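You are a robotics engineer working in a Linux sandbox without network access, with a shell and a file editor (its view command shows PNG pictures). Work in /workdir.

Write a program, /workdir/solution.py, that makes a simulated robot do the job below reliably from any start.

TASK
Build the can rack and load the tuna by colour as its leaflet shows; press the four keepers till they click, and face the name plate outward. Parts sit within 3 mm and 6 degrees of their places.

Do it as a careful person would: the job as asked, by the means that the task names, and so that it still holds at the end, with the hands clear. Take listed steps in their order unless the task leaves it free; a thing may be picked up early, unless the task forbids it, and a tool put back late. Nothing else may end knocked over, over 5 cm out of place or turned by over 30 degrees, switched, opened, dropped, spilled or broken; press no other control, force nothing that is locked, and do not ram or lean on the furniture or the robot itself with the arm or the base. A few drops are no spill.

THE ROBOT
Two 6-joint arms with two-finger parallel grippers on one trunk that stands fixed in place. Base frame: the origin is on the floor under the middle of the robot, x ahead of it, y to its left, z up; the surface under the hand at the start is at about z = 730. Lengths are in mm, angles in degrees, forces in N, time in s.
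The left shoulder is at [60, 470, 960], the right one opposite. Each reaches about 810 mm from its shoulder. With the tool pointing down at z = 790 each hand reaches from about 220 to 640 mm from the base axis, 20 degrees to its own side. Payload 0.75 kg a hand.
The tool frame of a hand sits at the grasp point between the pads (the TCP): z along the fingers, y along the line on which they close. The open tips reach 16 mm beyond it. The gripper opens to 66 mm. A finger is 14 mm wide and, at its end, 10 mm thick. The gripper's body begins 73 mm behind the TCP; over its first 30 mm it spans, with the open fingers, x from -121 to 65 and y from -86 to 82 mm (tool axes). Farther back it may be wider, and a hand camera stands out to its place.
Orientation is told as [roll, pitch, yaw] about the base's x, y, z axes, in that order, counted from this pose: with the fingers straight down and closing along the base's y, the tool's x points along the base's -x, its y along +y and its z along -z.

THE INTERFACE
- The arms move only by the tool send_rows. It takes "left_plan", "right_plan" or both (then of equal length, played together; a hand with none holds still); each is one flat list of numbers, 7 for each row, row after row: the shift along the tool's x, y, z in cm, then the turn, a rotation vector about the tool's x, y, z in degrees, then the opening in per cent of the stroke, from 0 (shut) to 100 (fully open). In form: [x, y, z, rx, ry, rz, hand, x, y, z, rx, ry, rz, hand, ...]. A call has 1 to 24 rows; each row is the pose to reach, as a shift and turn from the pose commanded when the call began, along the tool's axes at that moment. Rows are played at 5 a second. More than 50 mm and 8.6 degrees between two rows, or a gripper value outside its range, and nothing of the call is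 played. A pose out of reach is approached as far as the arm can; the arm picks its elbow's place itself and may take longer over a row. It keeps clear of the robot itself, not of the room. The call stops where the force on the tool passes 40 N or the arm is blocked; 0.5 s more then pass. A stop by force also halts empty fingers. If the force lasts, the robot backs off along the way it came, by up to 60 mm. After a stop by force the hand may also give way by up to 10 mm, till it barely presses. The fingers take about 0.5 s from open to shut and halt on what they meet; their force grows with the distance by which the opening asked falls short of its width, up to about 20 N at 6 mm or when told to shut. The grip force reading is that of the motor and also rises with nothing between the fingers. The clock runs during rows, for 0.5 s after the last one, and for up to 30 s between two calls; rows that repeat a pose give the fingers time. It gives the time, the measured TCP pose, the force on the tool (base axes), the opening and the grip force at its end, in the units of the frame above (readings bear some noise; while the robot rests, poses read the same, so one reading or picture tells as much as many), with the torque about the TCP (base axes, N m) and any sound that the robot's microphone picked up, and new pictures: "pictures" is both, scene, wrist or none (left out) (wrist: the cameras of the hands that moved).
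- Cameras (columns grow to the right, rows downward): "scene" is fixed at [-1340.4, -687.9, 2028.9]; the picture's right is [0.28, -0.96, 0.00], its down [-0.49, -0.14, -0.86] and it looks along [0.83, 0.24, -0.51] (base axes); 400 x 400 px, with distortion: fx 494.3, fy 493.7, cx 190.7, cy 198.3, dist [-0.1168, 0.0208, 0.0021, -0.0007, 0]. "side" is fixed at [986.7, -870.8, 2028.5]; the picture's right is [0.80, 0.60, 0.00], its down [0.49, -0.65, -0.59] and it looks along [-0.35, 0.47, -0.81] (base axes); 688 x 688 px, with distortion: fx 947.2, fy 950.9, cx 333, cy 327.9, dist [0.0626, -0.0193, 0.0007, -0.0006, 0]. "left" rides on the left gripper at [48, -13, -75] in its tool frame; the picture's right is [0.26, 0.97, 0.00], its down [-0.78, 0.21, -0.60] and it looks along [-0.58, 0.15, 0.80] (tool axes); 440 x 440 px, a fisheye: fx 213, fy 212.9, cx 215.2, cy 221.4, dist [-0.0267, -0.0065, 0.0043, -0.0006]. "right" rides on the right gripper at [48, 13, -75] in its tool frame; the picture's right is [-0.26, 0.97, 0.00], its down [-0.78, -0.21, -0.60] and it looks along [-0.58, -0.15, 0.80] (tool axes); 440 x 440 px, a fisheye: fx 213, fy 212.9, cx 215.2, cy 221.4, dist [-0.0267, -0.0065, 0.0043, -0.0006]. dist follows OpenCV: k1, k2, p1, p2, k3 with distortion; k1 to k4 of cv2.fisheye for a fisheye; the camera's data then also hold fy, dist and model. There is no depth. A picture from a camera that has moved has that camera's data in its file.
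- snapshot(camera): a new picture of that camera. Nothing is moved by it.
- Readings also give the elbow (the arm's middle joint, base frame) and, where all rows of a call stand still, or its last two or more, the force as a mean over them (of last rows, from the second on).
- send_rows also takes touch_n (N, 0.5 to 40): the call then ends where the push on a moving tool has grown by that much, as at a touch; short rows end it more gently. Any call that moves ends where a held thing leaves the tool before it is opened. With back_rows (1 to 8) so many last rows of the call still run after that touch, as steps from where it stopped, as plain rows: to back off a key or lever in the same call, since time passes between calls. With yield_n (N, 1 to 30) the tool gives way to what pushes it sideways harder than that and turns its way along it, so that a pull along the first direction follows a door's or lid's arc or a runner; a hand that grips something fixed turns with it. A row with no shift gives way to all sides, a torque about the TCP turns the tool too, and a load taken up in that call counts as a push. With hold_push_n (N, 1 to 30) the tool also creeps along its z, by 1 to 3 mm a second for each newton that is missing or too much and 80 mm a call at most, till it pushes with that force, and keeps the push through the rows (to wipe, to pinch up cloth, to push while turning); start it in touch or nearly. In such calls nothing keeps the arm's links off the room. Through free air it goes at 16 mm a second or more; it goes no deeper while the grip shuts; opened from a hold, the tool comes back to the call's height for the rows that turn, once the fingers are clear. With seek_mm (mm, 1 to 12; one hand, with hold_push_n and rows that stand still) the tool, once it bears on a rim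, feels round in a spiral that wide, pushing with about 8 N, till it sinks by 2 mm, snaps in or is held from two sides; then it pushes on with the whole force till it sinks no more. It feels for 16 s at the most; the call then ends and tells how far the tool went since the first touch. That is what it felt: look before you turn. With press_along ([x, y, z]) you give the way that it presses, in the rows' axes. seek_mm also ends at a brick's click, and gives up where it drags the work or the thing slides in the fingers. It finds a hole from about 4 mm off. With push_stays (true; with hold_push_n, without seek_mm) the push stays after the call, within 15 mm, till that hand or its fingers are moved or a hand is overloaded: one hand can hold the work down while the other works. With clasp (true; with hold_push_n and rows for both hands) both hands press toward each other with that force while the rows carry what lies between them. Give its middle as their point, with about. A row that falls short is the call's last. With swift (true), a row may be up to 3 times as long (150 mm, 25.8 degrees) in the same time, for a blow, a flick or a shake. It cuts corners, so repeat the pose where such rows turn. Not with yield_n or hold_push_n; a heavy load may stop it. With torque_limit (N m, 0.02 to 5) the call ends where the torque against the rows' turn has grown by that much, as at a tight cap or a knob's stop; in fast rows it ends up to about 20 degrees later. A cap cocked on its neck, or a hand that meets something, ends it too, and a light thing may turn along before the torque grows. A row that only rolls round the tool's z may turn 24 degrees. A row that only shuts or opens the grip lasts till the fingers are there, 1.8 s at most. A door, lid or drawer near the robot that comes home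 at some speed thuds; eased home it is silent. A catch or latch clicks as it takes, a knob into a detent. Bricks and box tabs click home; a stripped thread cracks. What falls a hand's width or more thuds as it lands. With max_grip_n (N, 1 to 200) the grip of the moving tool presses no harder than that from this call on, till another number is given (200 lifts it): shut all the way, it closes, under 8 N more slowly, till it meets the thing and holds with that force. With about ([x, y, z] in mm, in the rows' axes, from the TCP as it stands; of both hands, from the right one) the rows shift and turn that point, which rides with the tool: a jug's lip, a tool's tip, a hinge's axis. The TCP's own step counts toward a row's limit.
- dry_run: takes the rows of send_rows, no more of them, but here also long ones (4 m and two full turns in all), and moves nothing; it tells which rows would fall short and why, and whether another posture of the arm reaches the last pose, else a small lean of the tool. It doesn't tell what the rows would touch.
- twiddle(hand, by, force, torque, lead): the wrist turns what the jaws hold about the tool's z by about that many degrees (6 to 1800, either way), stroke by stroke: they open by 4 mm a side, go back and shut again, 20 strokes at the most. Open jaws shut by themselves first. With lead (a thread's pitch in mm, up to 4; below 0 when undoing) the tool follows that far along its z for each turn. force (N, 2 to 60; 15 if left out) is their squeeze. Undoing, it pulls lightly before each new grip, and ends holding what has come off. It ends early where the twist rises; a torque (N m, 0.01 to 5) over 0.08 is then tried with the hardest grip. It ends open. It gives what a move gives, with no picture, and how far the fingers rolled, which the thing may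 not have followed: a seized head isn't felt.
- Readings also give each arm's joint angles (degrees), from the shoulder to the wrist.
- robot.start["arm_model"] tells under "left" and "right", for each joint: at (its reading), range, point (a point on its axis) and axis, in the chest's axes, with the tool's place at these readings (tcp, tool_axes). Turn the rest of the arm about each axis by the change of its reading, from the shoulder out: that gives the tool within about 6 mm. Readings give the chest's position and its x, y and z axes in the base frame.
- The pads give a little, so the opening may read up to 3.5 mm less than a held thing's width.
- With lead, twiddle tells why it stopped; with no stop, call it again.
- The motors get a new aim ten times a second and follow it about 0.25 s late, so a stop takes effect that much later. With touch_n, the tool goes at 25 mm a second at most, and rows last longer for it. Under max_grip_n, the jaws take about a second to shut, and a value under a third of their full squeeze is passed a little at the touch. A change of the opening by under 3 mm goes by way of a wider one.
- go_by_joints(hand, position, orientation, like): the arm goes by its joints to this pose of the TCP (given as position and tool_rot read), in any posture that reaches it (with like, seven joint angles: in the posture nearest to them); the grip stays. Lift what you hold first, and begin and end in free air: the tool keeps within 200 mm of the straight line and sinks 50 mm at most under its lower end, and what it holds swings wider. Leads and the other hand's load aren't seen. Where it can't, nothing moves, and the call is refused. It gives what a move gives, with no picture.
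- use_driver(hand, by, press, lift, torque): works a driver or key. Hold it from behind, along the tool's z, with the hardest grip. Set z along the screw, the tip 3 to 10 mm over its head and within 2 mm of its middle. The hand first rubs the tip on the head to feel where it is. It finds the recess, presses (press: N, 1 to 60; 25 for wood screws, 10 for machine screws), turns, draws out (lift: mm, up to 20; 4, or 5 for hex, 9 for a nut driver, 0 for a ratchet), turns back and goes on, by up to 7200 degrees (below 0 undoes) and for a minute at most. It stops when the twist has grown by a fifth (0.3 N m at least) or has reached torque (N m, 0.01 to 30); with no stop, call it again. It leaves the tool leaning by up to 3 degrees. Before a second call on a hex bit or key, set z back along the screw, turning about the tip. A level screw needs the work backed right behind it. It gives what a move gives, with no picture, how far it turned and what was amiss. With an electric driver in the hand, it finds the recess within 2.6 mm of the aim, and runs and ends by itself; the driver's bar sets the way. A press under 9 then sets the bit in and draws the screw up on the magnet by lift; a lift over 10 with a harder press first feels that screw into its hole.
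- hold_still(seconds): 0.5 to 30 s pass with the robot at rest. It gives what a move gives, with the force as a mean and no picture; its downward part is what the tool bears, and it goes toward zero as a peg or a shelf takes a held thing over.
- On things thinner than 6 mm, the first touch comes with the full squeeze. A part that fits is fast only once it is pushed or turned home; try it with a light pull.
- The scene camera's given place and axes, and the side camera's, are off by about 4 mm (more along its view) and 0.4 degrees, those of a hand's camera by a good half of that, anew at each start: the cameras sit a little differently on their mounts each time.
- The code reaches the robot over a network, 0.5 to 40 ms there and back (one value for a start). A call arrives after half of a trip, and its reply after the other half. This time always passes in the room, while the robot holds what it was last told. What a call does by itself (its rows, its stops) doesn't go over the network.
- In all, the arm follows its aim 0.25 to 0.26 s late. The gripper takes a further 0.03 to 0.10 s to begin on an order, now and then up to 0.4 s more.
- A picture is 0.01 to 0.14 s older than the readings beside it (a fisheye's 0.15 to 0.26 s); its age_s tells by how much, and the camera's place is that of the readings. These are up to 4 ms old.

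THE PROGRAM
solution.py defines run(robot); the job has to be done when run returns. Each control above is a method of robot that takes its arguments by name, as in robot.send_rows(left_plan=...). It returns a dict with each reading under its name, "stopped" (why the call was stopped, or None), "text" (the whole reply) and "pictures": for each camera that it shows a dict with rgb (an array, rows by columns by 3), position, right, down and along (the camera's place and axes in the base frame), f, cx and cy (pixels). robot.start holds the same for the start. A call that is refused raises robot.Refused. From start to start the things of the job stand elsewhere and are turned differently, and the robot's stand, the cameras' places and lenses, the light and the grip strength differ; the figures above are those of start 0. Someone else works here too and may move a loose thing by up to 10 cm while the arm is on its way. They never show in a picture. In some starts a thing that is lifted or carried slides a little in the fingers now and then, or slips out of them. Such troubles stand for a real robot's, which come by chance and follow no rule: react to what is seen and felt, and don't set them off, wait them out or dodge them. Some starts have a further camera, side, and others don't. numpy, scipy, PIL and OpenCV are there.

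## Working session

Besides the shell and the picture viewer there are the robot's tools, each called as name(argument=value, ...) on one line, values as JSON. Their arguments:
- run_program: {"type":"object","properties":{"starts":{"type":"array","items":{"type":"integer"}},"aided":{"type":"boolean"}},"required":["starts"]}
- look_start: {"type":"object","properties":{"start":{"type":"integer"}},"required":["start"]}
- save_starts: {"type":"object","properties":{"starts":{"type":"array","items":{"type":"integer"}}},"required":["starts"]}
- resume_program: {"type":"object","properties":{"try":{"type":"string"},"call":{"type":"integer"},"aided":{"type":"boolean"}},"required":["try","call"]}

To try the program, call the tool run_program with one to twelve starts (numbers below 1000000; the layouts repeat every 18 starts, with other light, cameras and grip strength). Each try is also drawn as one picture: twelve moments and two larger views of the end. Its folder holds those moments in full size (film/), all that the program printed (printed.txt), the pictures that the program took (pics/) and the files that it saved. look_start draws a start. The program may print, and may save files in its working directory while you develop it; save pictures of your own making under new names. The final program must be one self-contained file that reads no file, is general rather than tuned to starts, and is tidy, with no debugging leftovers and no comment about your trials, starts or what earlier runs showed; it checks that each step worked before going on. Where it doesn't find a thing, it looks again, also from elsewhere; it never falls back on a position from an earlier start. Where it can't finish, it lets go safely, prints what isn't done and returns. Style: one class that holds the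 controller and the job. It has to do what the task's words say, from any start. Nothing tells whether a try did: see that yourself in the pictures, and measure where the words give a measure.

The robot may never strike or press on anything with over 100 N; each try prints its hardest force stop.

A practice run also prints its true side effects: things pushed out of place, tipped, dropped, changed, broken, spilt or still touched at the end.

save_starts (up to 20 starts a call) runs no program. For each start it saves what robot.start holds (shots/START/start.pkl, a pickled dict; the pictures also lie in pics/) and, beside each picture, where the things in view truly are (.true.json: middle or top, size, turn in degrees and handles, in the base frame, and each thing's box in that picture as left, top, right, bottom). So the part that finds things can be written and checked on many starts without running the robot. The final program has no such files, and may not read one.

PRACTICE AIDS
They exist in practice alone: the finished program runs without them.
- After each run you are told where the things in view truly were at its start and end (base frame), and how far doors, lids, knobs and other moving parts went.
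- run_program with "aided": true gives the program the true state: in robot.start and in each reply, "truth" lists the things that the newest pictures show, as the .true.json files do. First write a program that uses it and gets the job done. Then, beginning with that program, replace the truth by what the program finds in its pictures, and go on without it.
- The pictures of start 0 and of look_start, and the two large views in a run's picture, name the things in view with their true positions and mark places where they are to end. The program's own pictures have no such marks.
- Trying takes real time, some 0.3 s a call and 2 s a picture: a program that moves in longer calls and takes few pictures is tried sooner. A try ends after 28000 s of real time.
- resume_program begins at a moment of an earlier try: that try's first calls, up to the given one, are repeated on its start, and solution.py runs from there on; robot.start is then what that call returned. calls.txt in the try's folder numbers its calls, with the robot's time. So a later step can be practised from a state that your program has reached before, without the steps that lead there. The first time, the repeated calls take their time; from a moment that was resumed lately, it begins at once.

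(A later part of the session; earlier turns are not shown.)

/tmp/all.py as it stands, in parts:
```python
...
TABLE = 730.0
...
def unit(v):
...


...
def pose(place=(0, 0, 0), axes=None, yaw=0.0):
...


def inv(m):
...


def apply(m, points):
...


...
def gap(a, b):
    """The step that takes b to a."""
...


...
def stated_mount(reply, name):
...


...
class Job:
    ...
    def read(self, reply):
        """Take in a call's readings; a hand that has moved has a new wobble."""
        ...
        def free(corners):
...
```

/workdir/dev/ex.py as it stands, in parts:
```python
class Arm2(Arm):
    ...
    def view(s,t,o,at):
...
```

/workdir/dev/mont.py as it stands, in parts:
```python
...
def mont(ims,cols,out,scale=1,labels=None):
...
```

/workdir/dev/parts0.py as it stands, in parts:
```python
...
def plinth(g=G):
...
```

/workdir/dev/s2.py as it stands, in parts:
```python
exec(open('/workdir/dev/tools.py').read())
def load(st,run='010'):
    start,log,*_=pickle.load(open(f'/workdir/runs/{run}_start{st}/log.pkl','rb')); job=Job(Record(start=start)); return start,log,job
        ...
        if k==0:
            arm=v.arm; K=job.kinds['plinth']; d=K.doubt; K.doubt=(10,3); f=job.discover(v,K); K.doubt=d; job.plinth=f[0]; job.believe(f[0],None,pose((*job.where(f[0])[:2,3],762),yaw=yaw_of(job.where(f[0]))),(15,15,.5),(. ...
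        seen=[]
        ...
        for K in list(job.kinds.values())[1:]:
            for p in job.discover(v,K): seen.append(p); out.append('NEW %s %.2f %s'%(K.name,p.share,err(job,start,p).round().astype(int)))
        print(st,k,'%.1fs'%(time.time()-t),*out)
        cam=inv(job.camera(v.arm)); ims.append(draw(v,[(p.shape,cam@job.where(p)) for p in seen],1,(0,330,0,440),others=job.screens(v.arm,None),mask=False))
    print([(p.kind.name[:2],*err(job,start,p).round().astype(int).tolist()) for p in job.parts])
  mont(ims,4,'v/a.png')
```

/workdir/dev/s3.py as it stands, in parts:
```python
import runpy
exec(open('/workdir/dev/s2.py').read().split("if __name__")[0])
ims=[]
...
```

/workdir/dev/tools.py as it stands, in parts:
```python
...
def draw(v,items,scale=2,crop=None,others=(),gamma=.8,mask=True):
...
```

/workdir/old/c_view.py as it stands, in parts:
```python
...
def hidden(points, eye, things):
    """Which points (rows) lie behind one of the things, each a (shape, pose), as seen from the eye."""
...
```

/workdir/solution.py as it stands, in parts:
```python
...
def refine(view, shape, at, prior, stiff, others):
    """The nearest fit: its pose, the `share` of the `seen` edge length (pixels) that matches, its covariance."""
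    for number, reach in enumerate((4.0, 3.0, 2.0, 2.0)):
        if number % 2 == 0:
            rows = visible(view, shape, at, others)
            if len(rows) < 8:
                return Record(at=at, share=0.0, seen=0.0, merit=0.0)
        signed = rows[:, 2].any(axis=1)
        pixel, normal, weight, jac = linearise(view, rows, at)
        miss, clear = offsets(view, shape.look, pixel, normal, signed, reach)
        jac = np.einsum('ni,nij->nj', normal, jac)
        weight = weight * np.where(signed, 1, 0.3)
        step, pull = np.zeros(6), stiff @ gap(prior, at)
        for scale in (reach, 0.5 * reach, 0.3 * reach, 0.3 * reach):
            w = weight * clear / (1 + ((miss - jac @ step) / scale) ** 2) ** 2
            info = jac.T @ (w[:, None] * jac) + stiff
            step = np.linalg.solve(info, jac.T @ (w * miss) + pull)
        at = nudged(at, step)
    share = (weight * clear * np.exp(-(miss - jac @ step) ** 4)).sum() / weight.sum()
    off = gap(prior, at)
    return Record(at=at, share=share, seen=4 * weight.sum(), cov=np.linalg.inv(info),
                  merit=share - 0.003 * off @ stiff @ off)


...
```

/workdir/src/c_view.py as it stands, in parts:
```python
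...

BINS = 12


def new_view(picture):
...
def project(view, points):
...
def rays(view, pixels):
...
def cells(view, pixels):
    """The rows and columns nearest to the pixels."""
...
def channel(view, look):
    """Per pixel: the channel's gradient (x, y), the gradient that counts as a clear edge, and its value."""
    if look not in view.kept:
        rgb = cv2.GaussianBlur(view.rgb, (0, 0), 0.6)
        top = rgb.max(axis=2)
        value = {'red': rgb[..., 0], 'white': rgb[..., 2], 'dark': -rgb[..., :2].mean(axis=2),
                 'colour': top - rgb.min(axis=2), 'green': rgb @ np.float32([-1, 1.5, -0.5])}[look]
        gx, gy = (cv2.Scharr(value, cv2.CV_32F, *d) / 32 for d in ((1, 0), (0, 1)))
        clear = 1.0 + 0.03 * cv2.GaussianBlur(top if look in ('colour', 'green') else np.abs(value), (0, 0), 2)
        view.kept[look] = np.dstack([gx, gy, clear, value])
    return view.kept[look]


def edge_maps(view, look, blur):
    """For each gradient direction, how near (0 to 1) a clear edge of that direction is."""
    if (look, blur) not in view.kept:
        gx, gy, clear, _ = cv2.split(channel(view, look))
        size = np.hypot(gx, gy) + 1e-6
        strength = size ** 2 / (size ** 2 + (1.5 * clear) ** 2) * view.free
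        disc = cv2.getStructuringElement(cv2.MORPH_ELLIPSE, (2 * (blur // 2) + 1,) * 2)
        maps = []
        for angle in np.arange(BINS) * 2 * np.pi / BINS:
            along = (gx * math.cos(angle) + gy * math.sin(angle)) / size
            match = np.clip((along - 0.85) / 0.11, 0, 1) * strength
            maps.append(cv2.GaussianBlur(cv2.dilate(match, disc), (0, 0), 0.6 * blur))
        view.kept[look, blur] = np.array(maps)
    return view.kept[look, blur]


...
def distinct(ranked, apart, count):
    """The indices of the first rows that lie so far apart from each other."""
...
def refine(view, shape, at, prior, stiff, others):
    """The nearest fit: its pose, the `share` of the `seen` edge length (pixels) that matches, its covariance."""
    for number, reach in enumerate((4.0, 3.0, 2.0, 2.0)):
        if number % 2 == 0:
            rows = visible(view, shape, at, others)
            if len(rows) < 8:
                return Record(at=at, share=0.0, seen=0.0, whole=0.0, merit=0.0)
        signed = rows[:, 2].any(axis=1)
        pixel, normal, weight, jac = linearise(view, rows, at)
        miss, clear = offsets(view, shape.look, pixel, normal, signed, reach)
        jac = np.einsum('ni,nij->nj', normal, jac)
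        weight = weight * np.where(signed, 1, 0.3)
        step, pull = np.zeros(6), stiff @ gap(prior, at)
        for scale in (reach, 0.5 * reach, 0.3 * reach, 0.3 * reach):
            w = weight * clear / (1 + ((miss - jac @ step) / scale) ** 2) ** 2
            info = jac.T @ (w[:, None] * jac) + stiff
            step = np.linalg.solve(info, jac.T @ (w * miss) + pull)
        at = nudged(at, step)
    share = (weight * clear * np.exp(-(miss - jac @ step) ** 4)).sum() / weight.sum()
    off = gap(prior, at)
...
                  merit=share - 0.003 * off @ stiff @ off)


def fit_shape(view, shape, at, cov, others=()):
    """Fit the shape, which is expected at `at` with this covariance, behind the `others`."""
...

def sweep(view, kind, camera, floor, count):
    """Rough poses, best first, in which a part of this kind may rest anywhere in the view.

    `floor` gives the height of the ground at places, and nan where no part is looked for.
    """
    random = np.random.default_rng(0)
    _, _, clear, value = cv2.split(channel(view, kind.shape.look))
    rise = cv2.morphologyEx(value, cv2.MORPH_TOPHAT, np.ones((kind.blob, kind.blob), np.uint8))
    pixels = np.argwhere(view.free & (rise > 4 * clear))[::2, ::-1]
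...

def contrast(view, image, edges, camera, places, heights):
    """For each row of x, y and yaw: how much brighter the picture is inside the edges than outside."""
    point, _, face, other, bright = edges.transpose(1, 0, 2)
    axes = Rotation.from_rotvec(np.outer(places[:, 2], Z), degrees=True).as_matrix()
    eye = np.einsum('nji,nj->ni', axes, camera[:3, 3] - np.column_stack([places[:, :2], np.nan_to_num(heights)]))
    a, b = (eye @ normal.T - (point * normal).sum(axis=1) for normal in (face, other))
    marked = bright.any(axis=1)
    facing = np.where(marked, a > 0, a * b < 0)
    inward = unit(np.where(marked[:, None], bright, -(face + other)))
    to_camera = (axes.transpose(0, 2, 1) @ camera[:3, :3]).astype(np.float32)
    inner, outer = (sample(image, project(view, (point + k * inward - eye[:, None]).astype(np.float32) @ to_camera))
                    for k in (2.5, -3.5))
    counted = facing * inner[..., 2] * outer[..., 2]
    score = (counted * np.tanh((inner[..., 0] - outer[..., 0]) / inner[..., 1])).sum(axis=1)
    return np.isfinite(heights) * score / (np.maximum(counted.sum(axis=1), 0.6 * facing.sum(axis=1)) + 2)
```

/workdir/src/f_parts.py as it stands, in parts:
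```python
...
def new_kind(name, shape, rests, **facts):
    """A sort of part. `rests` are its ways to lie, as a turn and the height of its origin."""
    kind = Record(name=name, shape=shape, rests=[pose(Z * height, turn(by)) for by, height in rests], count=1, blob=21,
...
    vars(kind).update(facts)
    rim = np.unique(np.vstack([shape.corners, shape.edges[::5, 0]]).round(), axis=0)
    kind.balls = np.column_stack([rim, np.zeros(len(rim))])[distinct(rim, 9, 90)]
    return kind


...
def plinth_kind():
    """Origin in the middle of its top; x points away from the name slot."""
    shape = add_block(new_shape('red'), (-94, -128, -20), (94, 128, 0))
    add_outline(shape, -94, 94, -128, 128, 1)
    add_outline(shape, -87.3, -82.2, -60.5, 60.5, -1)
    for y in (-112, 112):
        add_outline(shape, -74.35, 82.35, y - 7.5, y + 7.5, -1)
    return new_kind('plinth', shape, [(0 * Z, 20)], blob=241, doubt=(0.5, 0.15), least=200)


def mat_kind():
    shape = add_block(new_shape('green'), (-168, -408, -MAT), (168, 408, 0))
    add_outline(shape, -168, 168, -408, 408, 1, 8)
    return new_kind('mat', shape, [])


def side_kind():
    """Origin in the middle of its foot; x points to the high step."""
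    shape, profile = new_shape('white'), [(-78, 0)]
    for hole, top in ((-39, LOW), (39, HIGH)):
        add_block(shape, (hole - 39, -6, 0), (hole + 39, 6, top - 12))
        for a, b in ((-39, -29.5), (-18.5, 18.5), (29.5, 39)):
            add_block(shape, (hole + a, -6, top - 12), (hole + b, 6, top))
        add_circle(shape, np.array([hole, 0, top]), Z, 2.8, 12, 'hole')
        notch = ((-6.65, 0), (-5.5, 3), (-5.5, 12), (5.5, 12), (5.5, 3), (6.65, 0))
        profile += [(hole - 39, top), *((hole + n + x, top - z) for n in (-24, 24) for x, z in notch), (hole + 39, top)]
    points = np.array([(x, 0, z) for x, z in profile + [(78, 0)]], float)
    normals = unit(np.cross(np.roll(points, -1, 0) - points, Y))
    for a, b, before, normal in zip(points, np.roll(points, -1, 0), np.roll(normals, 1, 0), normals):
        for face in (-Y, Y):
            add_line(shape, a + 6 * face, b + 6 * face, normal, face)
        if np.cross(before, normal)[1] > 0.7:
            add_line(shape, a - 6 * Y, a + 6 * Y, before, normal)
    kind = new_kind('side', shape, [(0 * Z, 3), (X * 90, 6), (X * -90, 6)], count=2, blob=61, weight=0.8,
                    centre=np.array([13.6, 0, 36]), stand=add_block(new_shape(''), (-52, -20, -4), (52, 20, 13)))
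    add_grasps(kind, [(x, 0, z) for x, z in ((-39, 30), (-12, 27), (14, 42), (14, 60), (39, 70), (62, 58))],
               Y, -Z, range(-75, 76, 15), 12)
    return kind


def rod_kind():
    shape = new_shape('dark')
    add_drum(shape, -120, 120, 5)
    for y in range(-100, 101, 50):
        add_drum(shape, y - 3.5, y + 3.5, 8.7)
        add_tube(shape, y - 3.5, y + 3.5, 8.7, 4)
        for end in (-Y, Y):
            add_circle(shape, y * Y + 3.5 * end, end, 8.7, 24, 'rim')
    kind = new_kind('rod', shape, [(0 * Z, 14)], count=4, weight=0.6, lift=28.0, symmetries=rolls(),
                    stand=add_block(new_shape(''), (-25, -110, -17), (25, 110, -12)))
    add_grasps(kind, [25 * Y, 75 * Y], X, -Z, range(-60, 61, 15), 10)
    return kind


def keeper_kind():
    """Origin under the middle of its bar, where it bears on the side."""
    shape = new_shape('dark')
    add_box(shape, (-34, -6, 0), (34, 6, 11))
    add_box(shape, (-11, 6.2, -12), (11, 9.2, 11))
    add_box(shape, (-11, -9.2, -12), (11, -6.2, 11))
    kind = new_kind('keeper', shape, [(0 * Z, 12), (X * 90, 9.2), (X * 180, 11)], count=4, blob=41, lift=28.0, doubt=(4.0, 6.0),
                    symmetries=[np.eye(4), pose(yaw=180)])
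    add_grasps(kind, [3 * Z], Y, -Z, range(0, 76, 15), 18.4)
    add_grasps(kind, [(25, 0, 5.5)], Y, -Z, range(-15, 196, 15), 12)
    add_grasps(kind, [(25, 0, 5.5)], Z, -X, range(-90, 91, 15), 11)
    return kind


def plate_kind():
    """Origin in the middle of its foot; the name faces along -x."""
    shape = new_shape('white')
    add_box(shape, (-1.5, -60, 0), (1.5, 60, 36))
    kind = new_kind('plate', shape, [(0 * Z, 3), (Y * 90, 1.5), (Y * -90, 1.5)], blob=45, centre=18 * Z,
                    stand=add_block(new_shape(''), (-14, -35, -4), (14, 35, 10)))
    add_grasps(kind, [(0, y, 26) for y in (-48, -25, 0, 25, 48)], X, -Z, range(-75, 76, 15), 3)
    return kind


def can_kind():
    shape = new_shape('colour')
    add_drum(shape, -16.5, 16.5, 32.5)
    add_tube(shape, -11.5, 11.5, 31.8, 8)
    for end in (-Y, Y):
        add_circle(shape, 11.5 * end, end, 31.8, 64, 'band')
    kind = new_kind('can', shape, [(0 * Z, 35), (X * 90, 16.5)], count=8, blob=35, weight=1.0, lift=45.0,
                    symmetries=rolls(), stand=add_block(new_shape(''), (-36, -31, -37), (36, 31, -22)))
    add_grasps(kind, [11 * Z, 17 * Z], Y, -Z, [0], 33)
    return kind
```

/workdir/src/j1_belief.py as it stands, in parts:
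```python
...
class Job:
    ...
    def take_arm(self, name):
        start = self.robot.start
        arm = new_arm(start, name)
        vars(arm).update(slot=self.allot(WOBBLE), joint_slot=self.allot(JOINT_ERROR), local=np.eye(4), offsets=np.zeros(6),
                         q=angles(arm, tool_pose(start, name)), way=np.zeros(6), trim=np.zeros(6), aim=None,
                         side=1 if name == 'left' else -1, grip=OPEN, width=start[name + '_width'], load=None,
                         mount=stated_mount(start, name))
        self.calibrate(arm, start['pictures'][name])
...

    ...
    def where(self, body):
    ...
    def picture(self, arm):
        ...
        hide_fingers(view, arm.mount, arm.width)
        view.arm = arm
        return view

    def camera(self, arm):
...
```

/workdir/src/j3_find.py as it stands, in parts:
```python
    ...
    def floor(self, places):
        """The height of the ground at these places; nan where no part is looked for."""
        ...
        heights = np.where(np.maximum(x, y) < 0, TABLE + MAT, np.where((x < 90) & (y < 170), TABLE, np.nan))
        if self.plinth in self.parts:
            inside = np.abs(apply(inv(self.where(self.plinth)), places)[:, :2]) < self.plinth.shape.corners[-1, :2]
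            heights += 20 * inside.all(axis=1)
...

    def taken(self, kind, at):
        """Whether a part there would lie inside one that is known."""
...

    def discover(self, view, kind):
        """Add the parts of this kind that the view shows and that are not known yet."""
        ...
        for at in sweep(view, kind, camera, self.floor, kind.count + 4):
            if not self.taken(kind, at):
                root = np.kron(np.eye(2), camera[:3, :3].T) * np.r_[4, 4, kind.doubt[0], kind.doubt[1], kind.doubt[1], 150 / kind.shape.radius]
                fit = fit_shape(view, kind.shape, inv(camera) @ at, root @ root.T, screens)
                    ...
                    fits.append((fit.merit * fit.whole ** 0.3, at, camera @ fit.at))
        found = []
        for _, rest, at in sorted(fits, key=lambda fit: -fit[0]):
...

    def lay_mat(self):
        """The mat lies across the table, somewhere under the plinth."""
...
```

View /workdir/v/a.png

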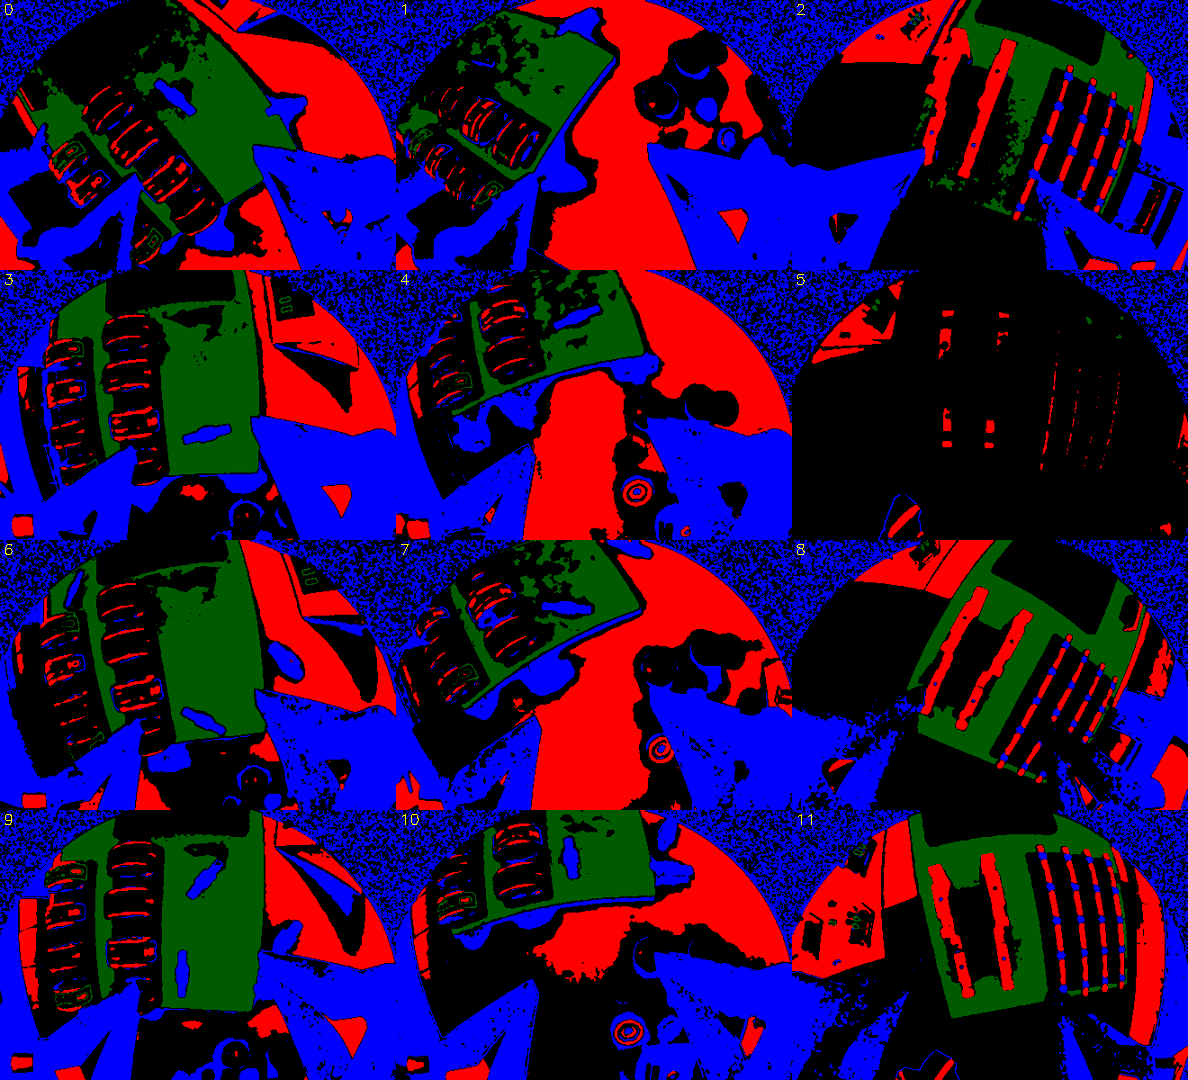

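```bash
cd /workdir && python - <<'EOF'
s=open('/workdir/src/c_view.py').read()
s=s.replace("""BINS = 12
""","""BINS = 12
MAT_RGB = np.float32([115, 120, 88])  # pictures are balanced to this
""")
s=s.replace("""        top = rgb.max(axis=2)
        value = {'red': rgb[..., 0], 'white': rgb[..., 2], 'dark': -rgb[..., :2].mean(axis=2),
                 'colour': top - rgb.min(axis=2), 'green': rgb @ np.float32([-1, 1.5, -0.5])}[look]
""","""        top, low = rgb.max(axis=2), rgb.min(axis=2)
        value = {'red': rgb[..., 0], 'white': rgb[..., 2], 'dark': 0.5 * low - 1.5 * top,
                 'colour': top - low, 'green': rgb @ np.float32([-1, 1.5, -0.5])}[look]
""")
s=s.replace('''def edge_maps(''','''def painted(view, look, pixels):
    """Which of the pixels have a colour that a thing of this look may have."""
    rgb = view.rgb[cells(view, pixels)] + 4
    level, tint = rgb.max(axis=-1) / MAT_RGB[1], 1 - rgb.min(axis=-1) / rgb.max(axis=-1)
    return {'red': rgb[..., 0] > rgb[..., 1], 'white': (tint < 0.22) & (level > 1), 'dark': (tint < 0.22) & (level < 1.05),
            'colour': tint > 0.3, 'green': tint > 0.1}[look]


def edge_maps(''')
s=s.replace("return Record(at=at, share=0.0, seen=0.0, whole=0.0, merit=0.0)","return Record(at=at, share=0.0, seen=0.0, merit=0.0)")
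s=s.replace("""    return Record(at=at, share=share, seen=4 * weight.sum(), whole=len(rows) / len(shape.edges), cov=np.linalg.inv(info),
                  merit=share - 0.003 * off @ stiff @ off)""","""    return Record(at=at, share=share, seen=4 * weight.sum(), cov=np.linalg.inv(info), merit=share - 0.003 * off @ stiff @ off,
                  paint=(weight * signed) @ painted(view, shape.look, pixel + 2 * normal) / (weight @ signed + 1e-6))""")
i=s.index("def sweep("); j=s.index("def contrast(")
s=s[:i]+'''def in_view(view, shape, at, others):
    """The share of the shape's corners that nothing hides."""
    corners = apply(at, shape.corners)
    return np.mean(view.free[cells(view, project(view, corners))] & ~hidden(corners, others))


def sweep(view, shape, rest, camera, floor, count):
    """Rough poses, best first, in which the shape may rest like this anywhere in the view.

    Edge pixels are paired with level edges of the shape at random, and the best pairings are improved.
    `floor` gives the height of the ground at places, and nan where no part is looked for.
    """
    random = np.random.default_rng(0)
    _, _, clear, value = cv2.split(channel(view, shape.look))
    value = cv2.GaussianBlur(value, (0, 0), 1.2)
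    slope = np.dstack([cv2.Scharr(value, cv2.CV_32F, *d) / 32 for d in ((1, 0), (0, 1))])
    strong = view.free & (np.linalg.norm(slope, axis=2) > clear)
    pixels, normals = np.argwhere(strong)[:, ::-1], unit(slope[strong])
    sights = rays(view, np.stack([pixels, pixels + normals[:, ::-1] * (1, -1)], 1)) @ camera[:3, :3].T
    sights = sights[painted(view, shape.look, pixels + 2.5 * normals) & (sights[:, 0, 2] < -0.7)]
    sights = (sights[..., 0] + 1j * sights[..., 1]) / -sights[..., 2]
    spots = complex(*camera[:2, 3]) + sights[:, 0] * (camera[2, 3] - TABLE - 30)
    sights = sights[np.isfinite(floor(np.column_stack([spots.real, spots.imag])))]
    if len(sights) == 0:
        return []
    edges = shape.edges[random.permutation(len(shape.edges))] @ rest[:3, :3].T
    edges = edges[edges[:, 2:4, 2].max(axis=1) > -0.3]
    edges[:, 0] += rest[:3, 3]
    inward = np.where(edges[:, 4].any(axis=1)[:, None], edges[:, 4], -edges[:, 2] - edges[:, 3]) @ (1, 1j, 0)
    level = np.flatnonzero((np.abs(unit(edges[:, 1])[:, 2]) < 0.3) & (np.abs(inward) > 0.3))
    chosen, sights = random.choice(level, 5000), sights[random.integers(len(sights), size=5000)]
    heading = unit_turn((sights[:, 1] - sights[:, 0]) * -1j / inward[chosen])
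    point = edges[chosen, 0]
    place = complex(*camera[:2, 3]) + sights[:, 0] * (camera[2, 3] - TABLE - 8 - point[:, 2]) - (point @ (1, 1j, 0)) * heading
    tried = np.column_stack([place.real, place.imag, np.angle(heading, deg=True)])
    image, swing = np.dstack([value, 5 * clear, view.free.astype(np.float32)]), 150 / shape.radius
    for width, keep in ((2.0, 60), (1.2, 40), (0.6, 25), (0.0, count)):
        score = contrast(view, image, edges[:96], camera, tried, floor(tried))
        order = np.argsort(-score)[:1500]
        order = order[distinct(tried[order] * (1, 1, 0.3 / swing), 8 if width else 14, keep)]
        best = tried[order]
        tried = np.vstack([best, np.repeat(best, 30, axis=0) + random.normal(size=(30 * len(best), 3)) * width * (2, 2, swing)])
    return [pose((x, y, z), yaw=a) @ rest for s, (x, y, a), z in zip(score[order], best, floor(best)) if s > 0.3]


'''.replace("unit_turn((sights[:, 1] - sights[:, 0]) * -1j / inward[chosen])","np.exp(1j * np.angle((sights[:, 1] - sights[:, 0]) * -1j / inward[chosen]))")+s[j:]
open('/workdir/src/c_view.py','w').write(s)

s=open('/workdir/src/j3_find.py').read()
i=s.index("    def discover("); j=s.index("        found = []")
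s=s[:i]+'''    def discover(self, view, kind, rests):
        """Add the parts of this kind that the view shows whole, resting in one of these ways, and that are not known yet."""
        camera, screens, fits = self.camera(view.arm), self.screens(view.arm, None), []
        root = np.kron(np.eye(2), camera[:3, :3].T) * np.r_[4, 4, kind.doubt[0], kind.doubt[1], kind.doubt[1], 150 / kind.shape.radius]
        for rest in rests:
            for at in sweep(view, kind.shape, rest, camera, self.floor, 2 * kind.count + 6):
                if not self.taken(kind, at) and in_view(view, kind.shape, inv(camera) @ at, screens) > 0.7:
                    fit = fit_shape(view, kind.shape, inv(camera) @ at, root @ root.T, screens)
                    if fit.seen > kind.least and fit.merit > kind.sure and fit.paint > 0.6:
                        fits.append((fit.merit * fit.paint, at, camera @ fit.at))
                        if DEBUG: print('     cand', kind.name, (camera @ fit.at)[:3, 3].round(), '%.2f %.2f %d' % (fit.merit, fit.paint, fit.seen))
'''+s[j:]
s=s.replace("""        if self.plinth in self.parts:
""","""        if self.plinth in self.parts and self.plinth.parent is None:
""").replace(" and self.plinth.parent is None","")
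open('/workdir/src/j3_find.py','w').write(s)

s=open('/workdir/src/j1_belief.py').read()
s=s.replace("""        view.arm = arm
        return view
""","""        if self.mat:
            spots = apply(inv(self.camera(arm)) @ self.where(self.mat), self.mat.kind.spots)
            rows, cols = cells(view, project(view, spots))
            rgb = view.rgb[rows, cols][view.free[rows, cols] & ~hidden(spots, self.screens(arm, self.mat))] + 1
            if len(rgb) > 40:
                greener = rgb[np.argsort(rgb[:, 1] / rgb[:, 0])][int(0.5 * len(rgb)):int(0.85 * len(rgb))]
                arm.balance = MAT_RGB / np.median(greener, axis=0)
        view.arm, view.rgb = arm, view.rgb * arm.balance
        return view
""").replace("mount=stated_mount(start, name))","mount=stated_mount(start, name), balance=np.ones(3, np.float32))")
open('/workdir/src/j1_belief.py','w').write(s)
s=open('/workdir/src/f_parts.py').read()
s=s.replace("return new_kind('mat', shape, [])","return new_kind('mat', shape, [], spots=np.mgrid[-150:151:15, -390:391:15, :1].reshape(3, -1).T)")
for b in (", blob=21"," blob=241,",", blob=61",", blob=41",", blob=45",", blob=35"): s=s.replace(b,'')
open('/workdir/src/f_parts.py','w').write(s)
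s=open('/workdir/dev/s2.py').read()
s=s.replace("job.discover(v,K);","job.discover(v,K,K.rests);").replace("job.discover(v,K):","job.discover(v,K,K.rests if K.name=='keeper' else K.rests[:1]):").replace("job.lay_mat()","job.lay_mat(); v=job.picture(arm)")
s=s.replace("def load(","DEBUG=os.environ.get('D')\ndef load(")
open('/workdir/dev/s2.py','w').write(s)
EOF
grep -n "count=1" -A2 src/f_parts.py; python dev/s2.py 0 1
```

```text
13:    kind = Record(name=name, shape=shape, rests=[pose(Z * height, turn(by)) for by, height in rests], count=1,
14-                  least=60, match=0.45, sure=0.55, doubt=(2.0, 1.5), grasps=[], symmetries=[np.eye(4)], weight=0.15, centre=np.zeros(3), lift=25.0, stand=None)
15-    vars(kind).update(facts)
0 0 5.7s pl0.99 ma0.62 NEW can 0.92 [  0 -10  -1]
0 1 4.9s ma0.53 ca0.78 NEW can 0.99 [-7 -5 -1] NEW can 0.89 [-4 -7 -1] NEW can 0.95 [-5 -5 -1] NEW can 0.91 [-9 -5 -1] NEW keeper 0.76 [ 498 -572  741]
0 2 4.4s pl0.99 ma0.61 ca0.96 ca0.98 ke0.78 NEW can 1.00 [-8 -7 -1] NEW can 1.00 [-7 -7 -1] NEW keeper 0.65 [ 721 -447  741]
0 3 4.1s ma0.73 ca0.92 ca0.62 ke0.68 ca0.86
0 4 3.3s ma0.75 ca0.87 ca0.99 ca0.69 ke0.79 ca0.97 ca0.98 ke0.69 NEW keeper 0.59 [ 606 -363  754]
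0 5 5.3s pl0.95 ma0.92 NEW rod 0.89 [-2 -1 -3] NEW can 0.61 [ 45 415  -1] NEW can 0.63 [-33 415  -1] NEW keeper 0.80 [ 371 -211  743]
0 6 4.2s ma0.80 ro0.75 caX caX NEW rod 0.78 [-3 -3 -3] NEW rod 0.75 [-3 -3 -3]
0 7 4.0s pl0.90 ma0.86 caX caX ro0.66 ro0.71 NEW side 0.94 [-5 -3 -1] NEW rod 0.78 [-5 -3 -2]
[('pl', -5, -2, -1), ('ma', 535, -108, 736), ('ca', -6, -2, 0), ('ca', -6, -1, 1), ('ca', -5, -2, 0), ('ca', -6, -1, 0), ('ca', -8, 0, 1), ('ke', 500, -566, 742), ('ca', -6, -1, 0), ('ca', -6, -1, 1), ('ke', 720, -439, 741), ('ke', 604, -357, 755), ('ro', -5, -2, -2), ('ca', 43, 416, -1), ('ca', -36, 415, -1), ('ke', 371, -211, 743), ('ro', -5, -3, -2), ('ro', -5, -3, -2), ('si', -5, -3, -1), ('ro', -5, -3, -2)]
1 0 6.4s pl0.99 pl0.98 ma0.70 NEW can 0.67 [ 1 -9 -1] NEW plate 0.79 [-46 -26  -2] NEW plate 0.75 [ 6 -6 -1]
1 1 5.5s ma0.57 caX NEW can 0.98 [ 3 -2 -1] NEW can 0.92 [ 3 -3 -1] NEW can 0.91 [ 5 -3 -1] NEW can 0.91 [ 3 -3 -1] NEW can 0.95 [ 4 -1 -1] NEW keeper 0.72 [ 403 -452  741] NEW plate 0.65 [ 289 -155   -1]
1 2 4.6s pl0.98 ma0.63 caX ca0.93 ca0.98 ca1.00 ca0.70 ke0.81 plX NEW keeper 0.58 [ 596 -436  741]
1 3 4.0s ma0.79 ca0.88 keX keX NEW keeper 0.65 [ 533 -348  753] NEW keeper 0.66 [ 340 -407  741]
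1 4 3.5s ma0.77 ca0.68 ca1.00 ke0.66 keX ke0.65 ke0.57 NEW can 0.83 [ 1 -1 -1] NEW keeper 0.73 [ 305 -465  741]
1 5 5.6s pl0.94 pl0.97 ma0.74 pl0.70 pl0.72 NEW side 0.71 [ 5  0 -1] NEW rod 0.76 [ 4  0 -3] NEW can 0.63 [-15 377  -1]
1 6 5.6s pl0.90 pl0.91 ma0.86 si0.68 ro0.60 caX NEW rod 0.70 [ 1  0 -2] NEW rod 0.68 [ 1  0 -2] NEW rod 0.65 [ 1 50 -3] NEW can 0.68 [ 13 430  -1]
1 7 4.0s pl0.99 pl0.99 ma0.94 si0.66 ro0.60 caX ro0.51 ro0.53 ro0.58 caX NEW side 0.79 [2 1 0]
[('pl', 2, 1, -1), ('pl', 2, 1, -1), ('ma', 443, -5, 736), ('ca', -1, -1, -1), ('pl', -49, -26, -1), ('pl', 2, 0, -1), ('ca', 3, 1, 0), ('ca', 3, 2, 0), ('ca', 4, 1, -1), ('ca', 4, 2, 1), ('ca', 4, 1, -1), ('ke', 405, -447, 743), ('pl', 287, -147, -1), ('ke', 597, -430, 740), ('ke', 532, -343, 753), ('ke', 333, -404, 741), ('ca', 0, 3, -1), ('ke', 305, -461, 741), ('si', 2, 1, 0), ('ro', 1, 1, -2), ('ca', -17, 378, -1), ('ro', 1, 0, -2), ('ro', 1, 0, -2), ('ro', 1, 50, -3), ('ca', 13, 430, -1), ('si', 2, 1, 0)]
```

```bash
cd /workdir && python - <<'EOF'
s=open('/workdir/src/c_view.py').read()
s=s.replace("""    share = (weight * clear * np.exp(-(miss - jac @ step) ** 4)).sum() / weight.sum()
    off = gap(prior, at)
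    return Record(at=at, share=share, seen=4 * weight.sum(), cov=np.linalg.inv(info), merit=share - 0.003 * off @ stiff @ off,
""","""    matched, off = weight * clear * np.exp(-(miss - jac @ step) ** 4), gap(prior, at)
    share, length = matched.sum() / weight.sum(), rows[:, 0, np.ptp(shape.corners, axis=0).argmax()]
    fifths = np.minimum(5 * (length - length.min()) / (np.ptp(length) + 1e-6), 4).astype(int)
    return Record(at=at, share=share, seen=4 * weight.sum(), cov=np.linalg.inv(info), merit=share - 0.003 * off @ stiff @ off,
                  weakest=((np.bincount(fifths, matched) + 0.2) / (np.bincount(fifths, weight) + 0.2)).min(),
""")
open('/workdir/src/c_view.py','w').write(s)
s=open('/workdir/src/j3_find.py').read()
s=s.replace("fit.merit > kind.sure and fit.paint > 0.6:","fit.merit > 0.4:").replace("""                        fits.append((fit.merit * fit.paint, at, camera @ fit.at))
""","""                        if fit.merit > kind.sure and fit.paint > 0.5 and fit.weakest > 0.3: fits.append((fit.merit + 0.3 * fit.weakest, at, camera @ fit.at))
""").replace("'%.2f %.2f %d' % (fit.merit, fit.paint, fit.seen)","'m%.2f p%.2f w%.2f %d' % (fit.merit, fit.paint, fit.weakest, fit.seen), rest[2,3]").replace("if DEBUG:","if DEBUG and kind.name in DEBUG:")
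s=s.replace("            if not self.taken(kind, at):\n                level","            if not self.taken(kind, at) and len(found) < kind.count:\n                level")
open('/workdir/src/j3_find.py','w').write(s)
s=open('/workdir/src/f_parts.py').read()
s=s.replace("[(0 * Z, 3), (X * 90, 6)","[(0 * Z, 4.4), (X * 90, 6)").replace("[(0 * Z, 14)]","[(0 * Z, 17)]").replace("[(0 * Z, 3), (Y * 90","[(0 * Z, 4), (Y * 90").replace("[(0 * Z, 35), (X * 90, 16.5)], count=8,","[(0 * Z, 36.7), (X * 90, 16.5)], count=8, sure=0.75,")
open('/workdir/src/f_parts.py','w').write(s)
s=open('/workdir/dev/s2.py').read()
s=s.replace("        cam=inv(job.camera(v.arm)); ims","""        for p in job.parts:
            c=project(v,apply(inv(job.camera(v.arm))@job.where(p),p.shape.middle)).astype(int)
            if p.kind.name==os.environ.get('Z') and 30<c[0]<410 and 30<c[1]<300 and v.free[c[1],c[0]]: zs.append(draw(v,[(p.shape,inv(job.camera(v.arm))@job.where(p))],3,(max(0,c[1]-45),c[1]+45,max(0,c[0]-45),c[0]+45),mask=False))
        cam=inv(job.camera(v.arm)); ims""").replace("  ims=[]","  ims=[]; zs=[]").replace("  mont(ims,4,'v/a.png')","  mont(ims,4,'v/a.png')\n  if zs: mont(zs[:24],6,'v/b.png')")
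open('/workdir/dev/s2.py','w').write(s)
EOF
D=keeper,plate,side Z=keeper python dev/s2.py 0 1 | cut -c1-250
```

```text
     cand side [ 748. -182.  734.] m0.43 p0.79 w0.32 265 4.4
     cand side [ 747. -166.  735.] m0.40 p0.81 w0.26 281 4.4
     cand keeper [ 777. -106.  742.] m0.44 p0.12 w0.10 89 12.0
     cand keeper [ 770. -194.  738.] m0.49 p0.28 w0.35 121 9.2
     cand keeper [ 794. -195.  741.] m0.42 p0.24 w0.06 88 11.0
0 0 6.4s pl0.99 ma0.62 NEW can 0.92 [ 0 -9  1]
     cand keeper [ 498. -572.  740.] m0.75 p1.00 w0.54 138 12.0
     cand keeper [ 523. -248.  754.] m0.46 p0.04 w0.35 151 12.0
     cand keeper [ 513. -248.  754.] m0.40 p0.02 w0.28 149 12.0
     cand keeper [ 502. -572.  740.] m0.52 p1.00 w0.16 155 9.2
     cand keeper [ 603. -349.  752.] m0.47 p0.67 w0.23 187 9.2
     cand keeper [ 422. -321.  749.] m0.41 p0.34 w0.07 115 9.2
     cand keeper [ 399. -321.  754.] m0.43 p0.41 w0.04 155 11.0
     cand keeper [ 499. -577.  744.] m0.54 p1.00 w0.07 153 11.0
0 1 5.3s ma0.53 ca0.79 NEW can 0.99 [-7 -4  1] NEW can 0.93 [-5 -5  1] NEW can 0.86 [-5 -7  1] NEW keeper 0.76 [ 498 -572  741]
     cand keeper [ 721. -447.  741.] m0.67 p0.98 w0.44 151 12.0
     cand keeper [ 721. -447.  741.] m0.68 p0.98 w0.44 149 12.0
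     cand keeper [ 538. -249.  755.] m0.45 p0.10 w0.39 162 12.0
     cand keeper [ 534. -251.  754.] m0.46 p0.04 w0.28 132 12.0
     cand keeper [ 531. -250.  756.] m0.45 p0.03 w0.31 146 12.0
     cand keeper [ 398. -320.  750.] m0.57 p0.62 w0.07 93 9.2
     cand keeper [ 723. -448.  743.] m0.62 p1.00 w0.36 110 11.0
0 2 4.7s pl0.99 ma0.58 ca0.95 ca0.98 ke0.78 NEW can 1.00 [-7 -6  1] NEW can 1.00 [-7 -6  0] NEW keeper 0.65 [ 721 -447  741]
     cand keeper [ 538. -521.  743.] m0.49 p0.49 w0.40 180 12.0
     cand keeper [ 546. -522.  739.] m0.51 p0.72 w0.33 160 9.2
     cand keeper [ 407. -512.  751.] m0.65 p0.56 w0.54 190 9.2
     cand keeper [ 525. -514.  751.] m0.72 p0.55 w0.35 182 9.2
     cand keeper [ 418. -516.  753.] m0.54 p0.45 w0.45 186 11.0
     cand keeper [ 434. -520.  753.] m0.50 p0.45 w0.39 148 11.0
0 3 4.2s ma0.73 ca0.94 ke0.69 ca0.86 NEW can 0.91 [-6 -4  0] NEW keeper 0.71 [ 525 -513  751] NEW keeper 0.68 [ 412 -511  752]
     cand keeper [ 604. -350.  755.] m0.77 p0.87 w0.52 98 12.0
     cand keeper [ 605. -368.  752.] m0.56 p0.51 w0.31 116 12.0
     cand keeper [ 711. -456.  757.] m0.49 p0.84 w0.38 179 9.2
     cand keeper [ 605. -362.  753.] m0.60 p0.74 w0.32 95 11.0
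0 4 4.1s ma0.78 ca0.89 ca0.70 ca0.99 ke0.78 ca0.98 ca0.96 ke0.70 ke0.47 NEW keeper 0.77 [ 604 -349  754]
     cand side [529. 167. 746.] m0.50 p0.40 w0.41 245 4.4
     cand side [742. -21. 734.] m0.43 p0.95 w0.33 265 4.4
     cand keeper [ 381. -198.  761.] m0.66 p0.81 w0.55 172 12.0
     cand keeper [ 381. -198.  761.] m0.64 p0.79 w0.55 172 12.0
     cand keeper [ 376. -204.  753.] m0.78 p0.91 w0.56 155 12.0
     cand keeper [ 376. -204.  753.] m0.78 p0.93 w0.56 154 12.0
     cand keeper [ 378. -201.  757.] m0.78 p0.86 w0.59 171 12.0
     cand keeper [ 369. -213.  741.] m0.77 p1.00 w0.56 122 12.0
     cand keeper [ 369. -213.  741.] m0.77 p1.00 w0.56 122 12.0
     cand keeper [447. 174. 754.] m0.44 p0.07 w0.37 78 12.0
     cand keeper [485. 139. 757.] m0.46 p0.21 w0.30 105 12.0
     cand keeper [ 373. -202.  754.] m0.55 p0.87 w0.33 170 9.2
     cand keeper [ 368. -213.  740.] m0.49 p1.00 w0.33 111 9.2
     cand plate [484. 152. 746.] m0.48 p0.80 w0.20 82 4.0
0 5 6.4s pl0.95 ma0.90 NEW keeper 0.79 [ 376 -203  753]
     cand keeper [447. 234. 751.] m0.50 p0.07 w0.40 123 9.2
     cand keeper [406. 234. 752.] m0.43 p0.10 w0.26 122 9.2
     cand keeper [482. 114. 752.] m0.43 p0.05 w0.34 151 9.2
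     cand keeper [483. 234. 751.] m0.46 p0.05 w0.39 112 9.2
     cand keeper [482. 234. 751.] m0.50 p0.00 w0.40 109 9.2
0 6 6.9s ma0.79 NEW rod 0.82 [-4 -4  0] NEW rod 0.81 [-4 -3  0] NEW rod 0.74 [-3 -2 -1] NEW rod 0.78 [-4 -3 -1]
     cand side [609. 174. 745.] m0.94 p1.00 w0.90 353 4.4
     cand side [608. 155. 746.] m0.46 p0.87 w0.37 254 4.4
     cand side [610. 124. 747.] m0.41 p0.87 w0.34 221 4.4
     cand side [665. 197. 746.] m0.46 p0.73 w0.05 375 4.4
     cand side [666. 173. 744.] m0.50 p0.79 w0.13 425 4.4
     cand keeper [648. 247. 750.] m0.42 p0.39 w0.24 133 9.2
     cand keeper [437. 117. 756.] m0.43 p0.08 w0.34 161 9.2
     cand keeper [477. 114. 750.] m0.40 p0.05 w0.38 116 9.2
     cand keeper [668. 155. 752.] m0.48 p0.10 w0.34 202 9.2
     cand plate [667. 193. 746.] m0.45 p0.95 w0.10 222 4.0
     cand plate [667. 230. 746.] m0.61 p0.91 w0.04 177 4.0
0 7 6.1s pl0.90 ma0.88 ro0.79 ro0.74 ro0.64 ro0.76 NEW side 0.94 [-6 -2  0]
[('pl', -6, -2, -1), ('ma', 534, -107, 736), ('ca', -6, -2, 1), ('ca', -6, -1, 2), ('ca', -6, -1, 1), ('ca', -6, -1, 1), ('ke', 500, -566, 743), ('ca', -6, -1, 1), ('ca', -6, -1, 1), ('ke', 719, -439, 742), ('ca', -6, 0, 0), ('ke', 526, -508, 750), (
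     cand side [657.  10. 734.] m0.43 p0.73 w0.36 284 4.4
     cand keeper [210. -39. 741.] m0.46 p1.00 w0.07 68 12.0
     cand keeper [191. -42. 742.] m0.45 p1.00 w0.20 67 12.0
     cand keeper [330. -53. 752.] m0.45 p0.02 w0.25 110 9.2
     cand keeper [391. 168. 756.] m0.41 p0.24 w0.36 196 9.2
     cand plate [327.  -5. 746.] m0.74 p0.73 w0.58 225 4.0
     cand plate [327.  -5. 746.] m0.75 p0.73 w0.59 224 4.0
     cand plate [275. -21. 746.] m0.73 p1.00 w0.62 224 4.0
     cand plate [275. -24. 746.] m0.78 p1.00 w0.61 210 4.0
     cand plate [327.  -5. 746.] m0.74 p0.73 w0.59 225 4.0
1 0 7.7s pl0.98 ma0.72 NEW can 0.94 [ 2 -1  1] NEW plate 0.79 [-49 -19  -1]
     cand keeper [ 427. -142.  755.] m0.45 p0.09 w0.30 171 12.0
     cand keeper [ 445. -143.  753.] m0.41 p0.05 w0.36 151 12.0
     cand keeper [ 466. -141.  754.] m0.45 p0.06 w0.32 157 12.0
     cand keeper [ 466. -141.  754.] m0.45 p0.06 w0.32 157 12.0
     cand keeper [ 430. -143.  753.] m0.52 p0.03 w0.34 132 12.0
     cand keeper [ 402. -448.  742.] m0.71 p1.00 w0.55 157 12.0
     cand keeper [ 590. -431.  743.] m0.50 p1.00 w0.28 130 9.2
     cand keeper [ 590. -431.  743.] m0.43 p1.00 w0.24 129 9.2
     cand keeper [ 584. -429.  747.] m0.41 p1.00 w0.27 126 9.2
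     cand keeper [ 595. -430.  742.] m0.51 p0.98 w0.21 124 11.0
     cand keeper [ 594. -430.  742.] m0.51 p0.98 w0.21 124 11.0
     cand plate [ 610. -155.  746.] m0.66 p1.00 w0.44 154 4.0
     cand plate [ 260. -187.  734.] m0.41 p0.99 w0.16 187 4.0
1 1 5.5s pl0.99 ma0.56 ca0.87 NEW can 0.96 [2 1 1] NEW can 0.90 [1 1 0] NEW can 0.91 [2 1 1] NEW can 0.93 [3 1 0] NEW can 0.90 [2 1 1] NEW keeper 0.71 [ 402 -448  741] NEW plate 0.65 [ 285 -150    0]
     cand keeper [ 545. -140.  754.] m0.50 p0.01 w0.37 164 12.0
     cand keeper [ 533. -345.  754.] m0.53 p0.98 w0.40 178 12.0
     cand keeper [ 533. -345.  754.] m0.53 p0.97 w0.42 184 12.0
     cand keeper [ 448. -142.  755.] m0.40 p0.16 w0.28 167 12.0
     cand keeper [ 557. -140.  754.] m0.42 p0.02 w0.25 163 12.0
     cand keeper [ 307. -281.  753.] m0.43 p0.16 w0.26 93 9.2
     cand keeper [ 596. -430.  741.] m0.56 p1.00 w0.29 143 11.0
     cand keeper [ 596. -430.  741.] m0.55 p1.00 w0.24 144 11.0
     cand keeper [ 445. -141.  752.] m0.43 p0.11 w0.31 122 11.0
1 2 4.2s pl0.99 ma0.63 ca0.99 ca0.95 ca0.98 ca1.00 ca0.70 ke0.81 plX
     cand keeper [ 304. -463.  741.] m0.44 p1.00 w0.29 164 12.0
     cand keeper [ 530. -345.  757.] m0.55 p0.92 w0.39 157 12.0
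     cand keeper [ 515. -361.  755.] m0.49 p0.20 w0.25 156 12.0
     cand keeper [ 305. -404.  741.] m0.57 p0.45 w0.12 171 9.2
     cand keeper [ 534. -347.  756.] m0.49 p0.74 w0.21 161 9.2
     cand keeper [ 462. -413.  739.] m0.49 p0.80 w0.34 160 9.2
     cand keeper [ 347. -412.  739.] m0.57 p0.66 w0.48 126 9.2
     cand keeper [ 317. -410.  753.] m0.52 p0.41 w0.45 178 11.0
     cand keeper [ 319. -410.  753.] m0.52 p0.40 w0.45 177 11.0
     cand keeper [ 347. -414.  753.] m0.45 p0.40 w0.30 154 11.0
1 3 4.7s ma0.79 ca0.89 keX NEW can 0.93 [3 2 0] NEW keeper 0.73 [ 330 -404  741] NEW keeper 0.64 [ 532 -344  754]
     cand keeper [ 303. -462.  741.] m0.66 p1.00 w0.47 109 12.0
     cand keeper [ 313. -462.  749.] m0.55 p1.00 w0.44 118 12.0
     cand keeper [ 307. -462.  745.] m0.68 p1.00 w0.53 119 12.0
     cand keeper [ 282. -462.  738.] m0.42 p1.00 w0.06 94 9.2
     cand keeper [ 282. -462.  738.] m0.42 p1.00 w0.06 124 9.2
     cand keeper [ 308. -463.  742.] m0.44 p1.00 w0.09 118 11.0
     cand plate [ 292. -391.  746.] m0.51 p0.46 w0.34 126 4.0
1 4 4.0s ma0.85 ca0.66 ca1.00 ke0.66 ca0.72 ke0.70 ke0.63 NEW keeper 0.73 [ 305 -462  742]
     cand side [518. 288. 744.] m0.69 p0.95 w0.55 234 4.4
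     cand keeper [426. 189. 755.] m0.43 p0.03 w0.13 130 12.0
     cand keeper [390. 188. 755.] m0.49 p0.02 w0.32 127 12.0
     cand keeper [349. 189. 754.] m0.43 p0.02 w0.34 122 12.0
     cand keeper [422. 187. 756.] m0.40 p0.02 w0.26 121 12.0
     cand keeper [389. 190. 751.] m0.48 p0.00 w0.29 97 9.2
     cand plate [326.  -4. 746.] m0.71 p0.70 w0.54 237 4.0
     cand plate [326.  -4. 746.] m0.71 p0.70 w0.54 237 4.0
     cand plate [326.  -4. 746.] m0.71 p0.70 w0.54 237 4.0
1 5 7.2s pl0.95 ma0.76 pl0.70 NEW side 0.71 [2 3 0] NEW rod 0.75 [1 0 0] NEW rod 0.74 [1 0 0] NEW rod 0.69 [ 1 -1  0] NEW plate 0.71 [2 1 0]
     cand keeper [348. 338. 751.] m0.41 p0.13 w0.32 132 9.2
     cand keeper [350. 218. 751.] m0.56 p0.08 w0.37 129 9.2
     cand keeper [384. 339. 751.] m0.41 p0.08 w0.34 125 9.2
1 6 6.8s pl0.91 ma0.88 si0.70 ro0.69 ro0.65 ro0.67 NEW rod 0.71 [-1  1  0]
     cand side [567. 280. 746.] m0.79 p0.95 w0.67 405 4.4
     cand side [568. 259. 746.] m0.42 p0.76 w0.25 407 4.4
     cand side [568. 304. 748.] m0.42 p0.82 w0.28 406 4.4
1 7 4.4s pl0.99 ma0.93 si0.66 ro0.65 ro0.58 ro0.55 ro0.61 NEW side 0.79 [0 3 1]
[('pl', 1, 3, 0), ('ma', 442, -3, 737), ('ca', 3, 2, 1), ('pl', -49, -19, 0), ('ca', 4, 2, 1), ('ca', 2, 3, 1), ('ca', 3, 3, 1), ('ca', 4, 2, 0), ('ca', 4, 4, 2), ('ke', 405, -445, 743), ('pl', 285, -146, 0), ('ca', 4, 3, 0), ('ke', 330, -403, 740), 
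```

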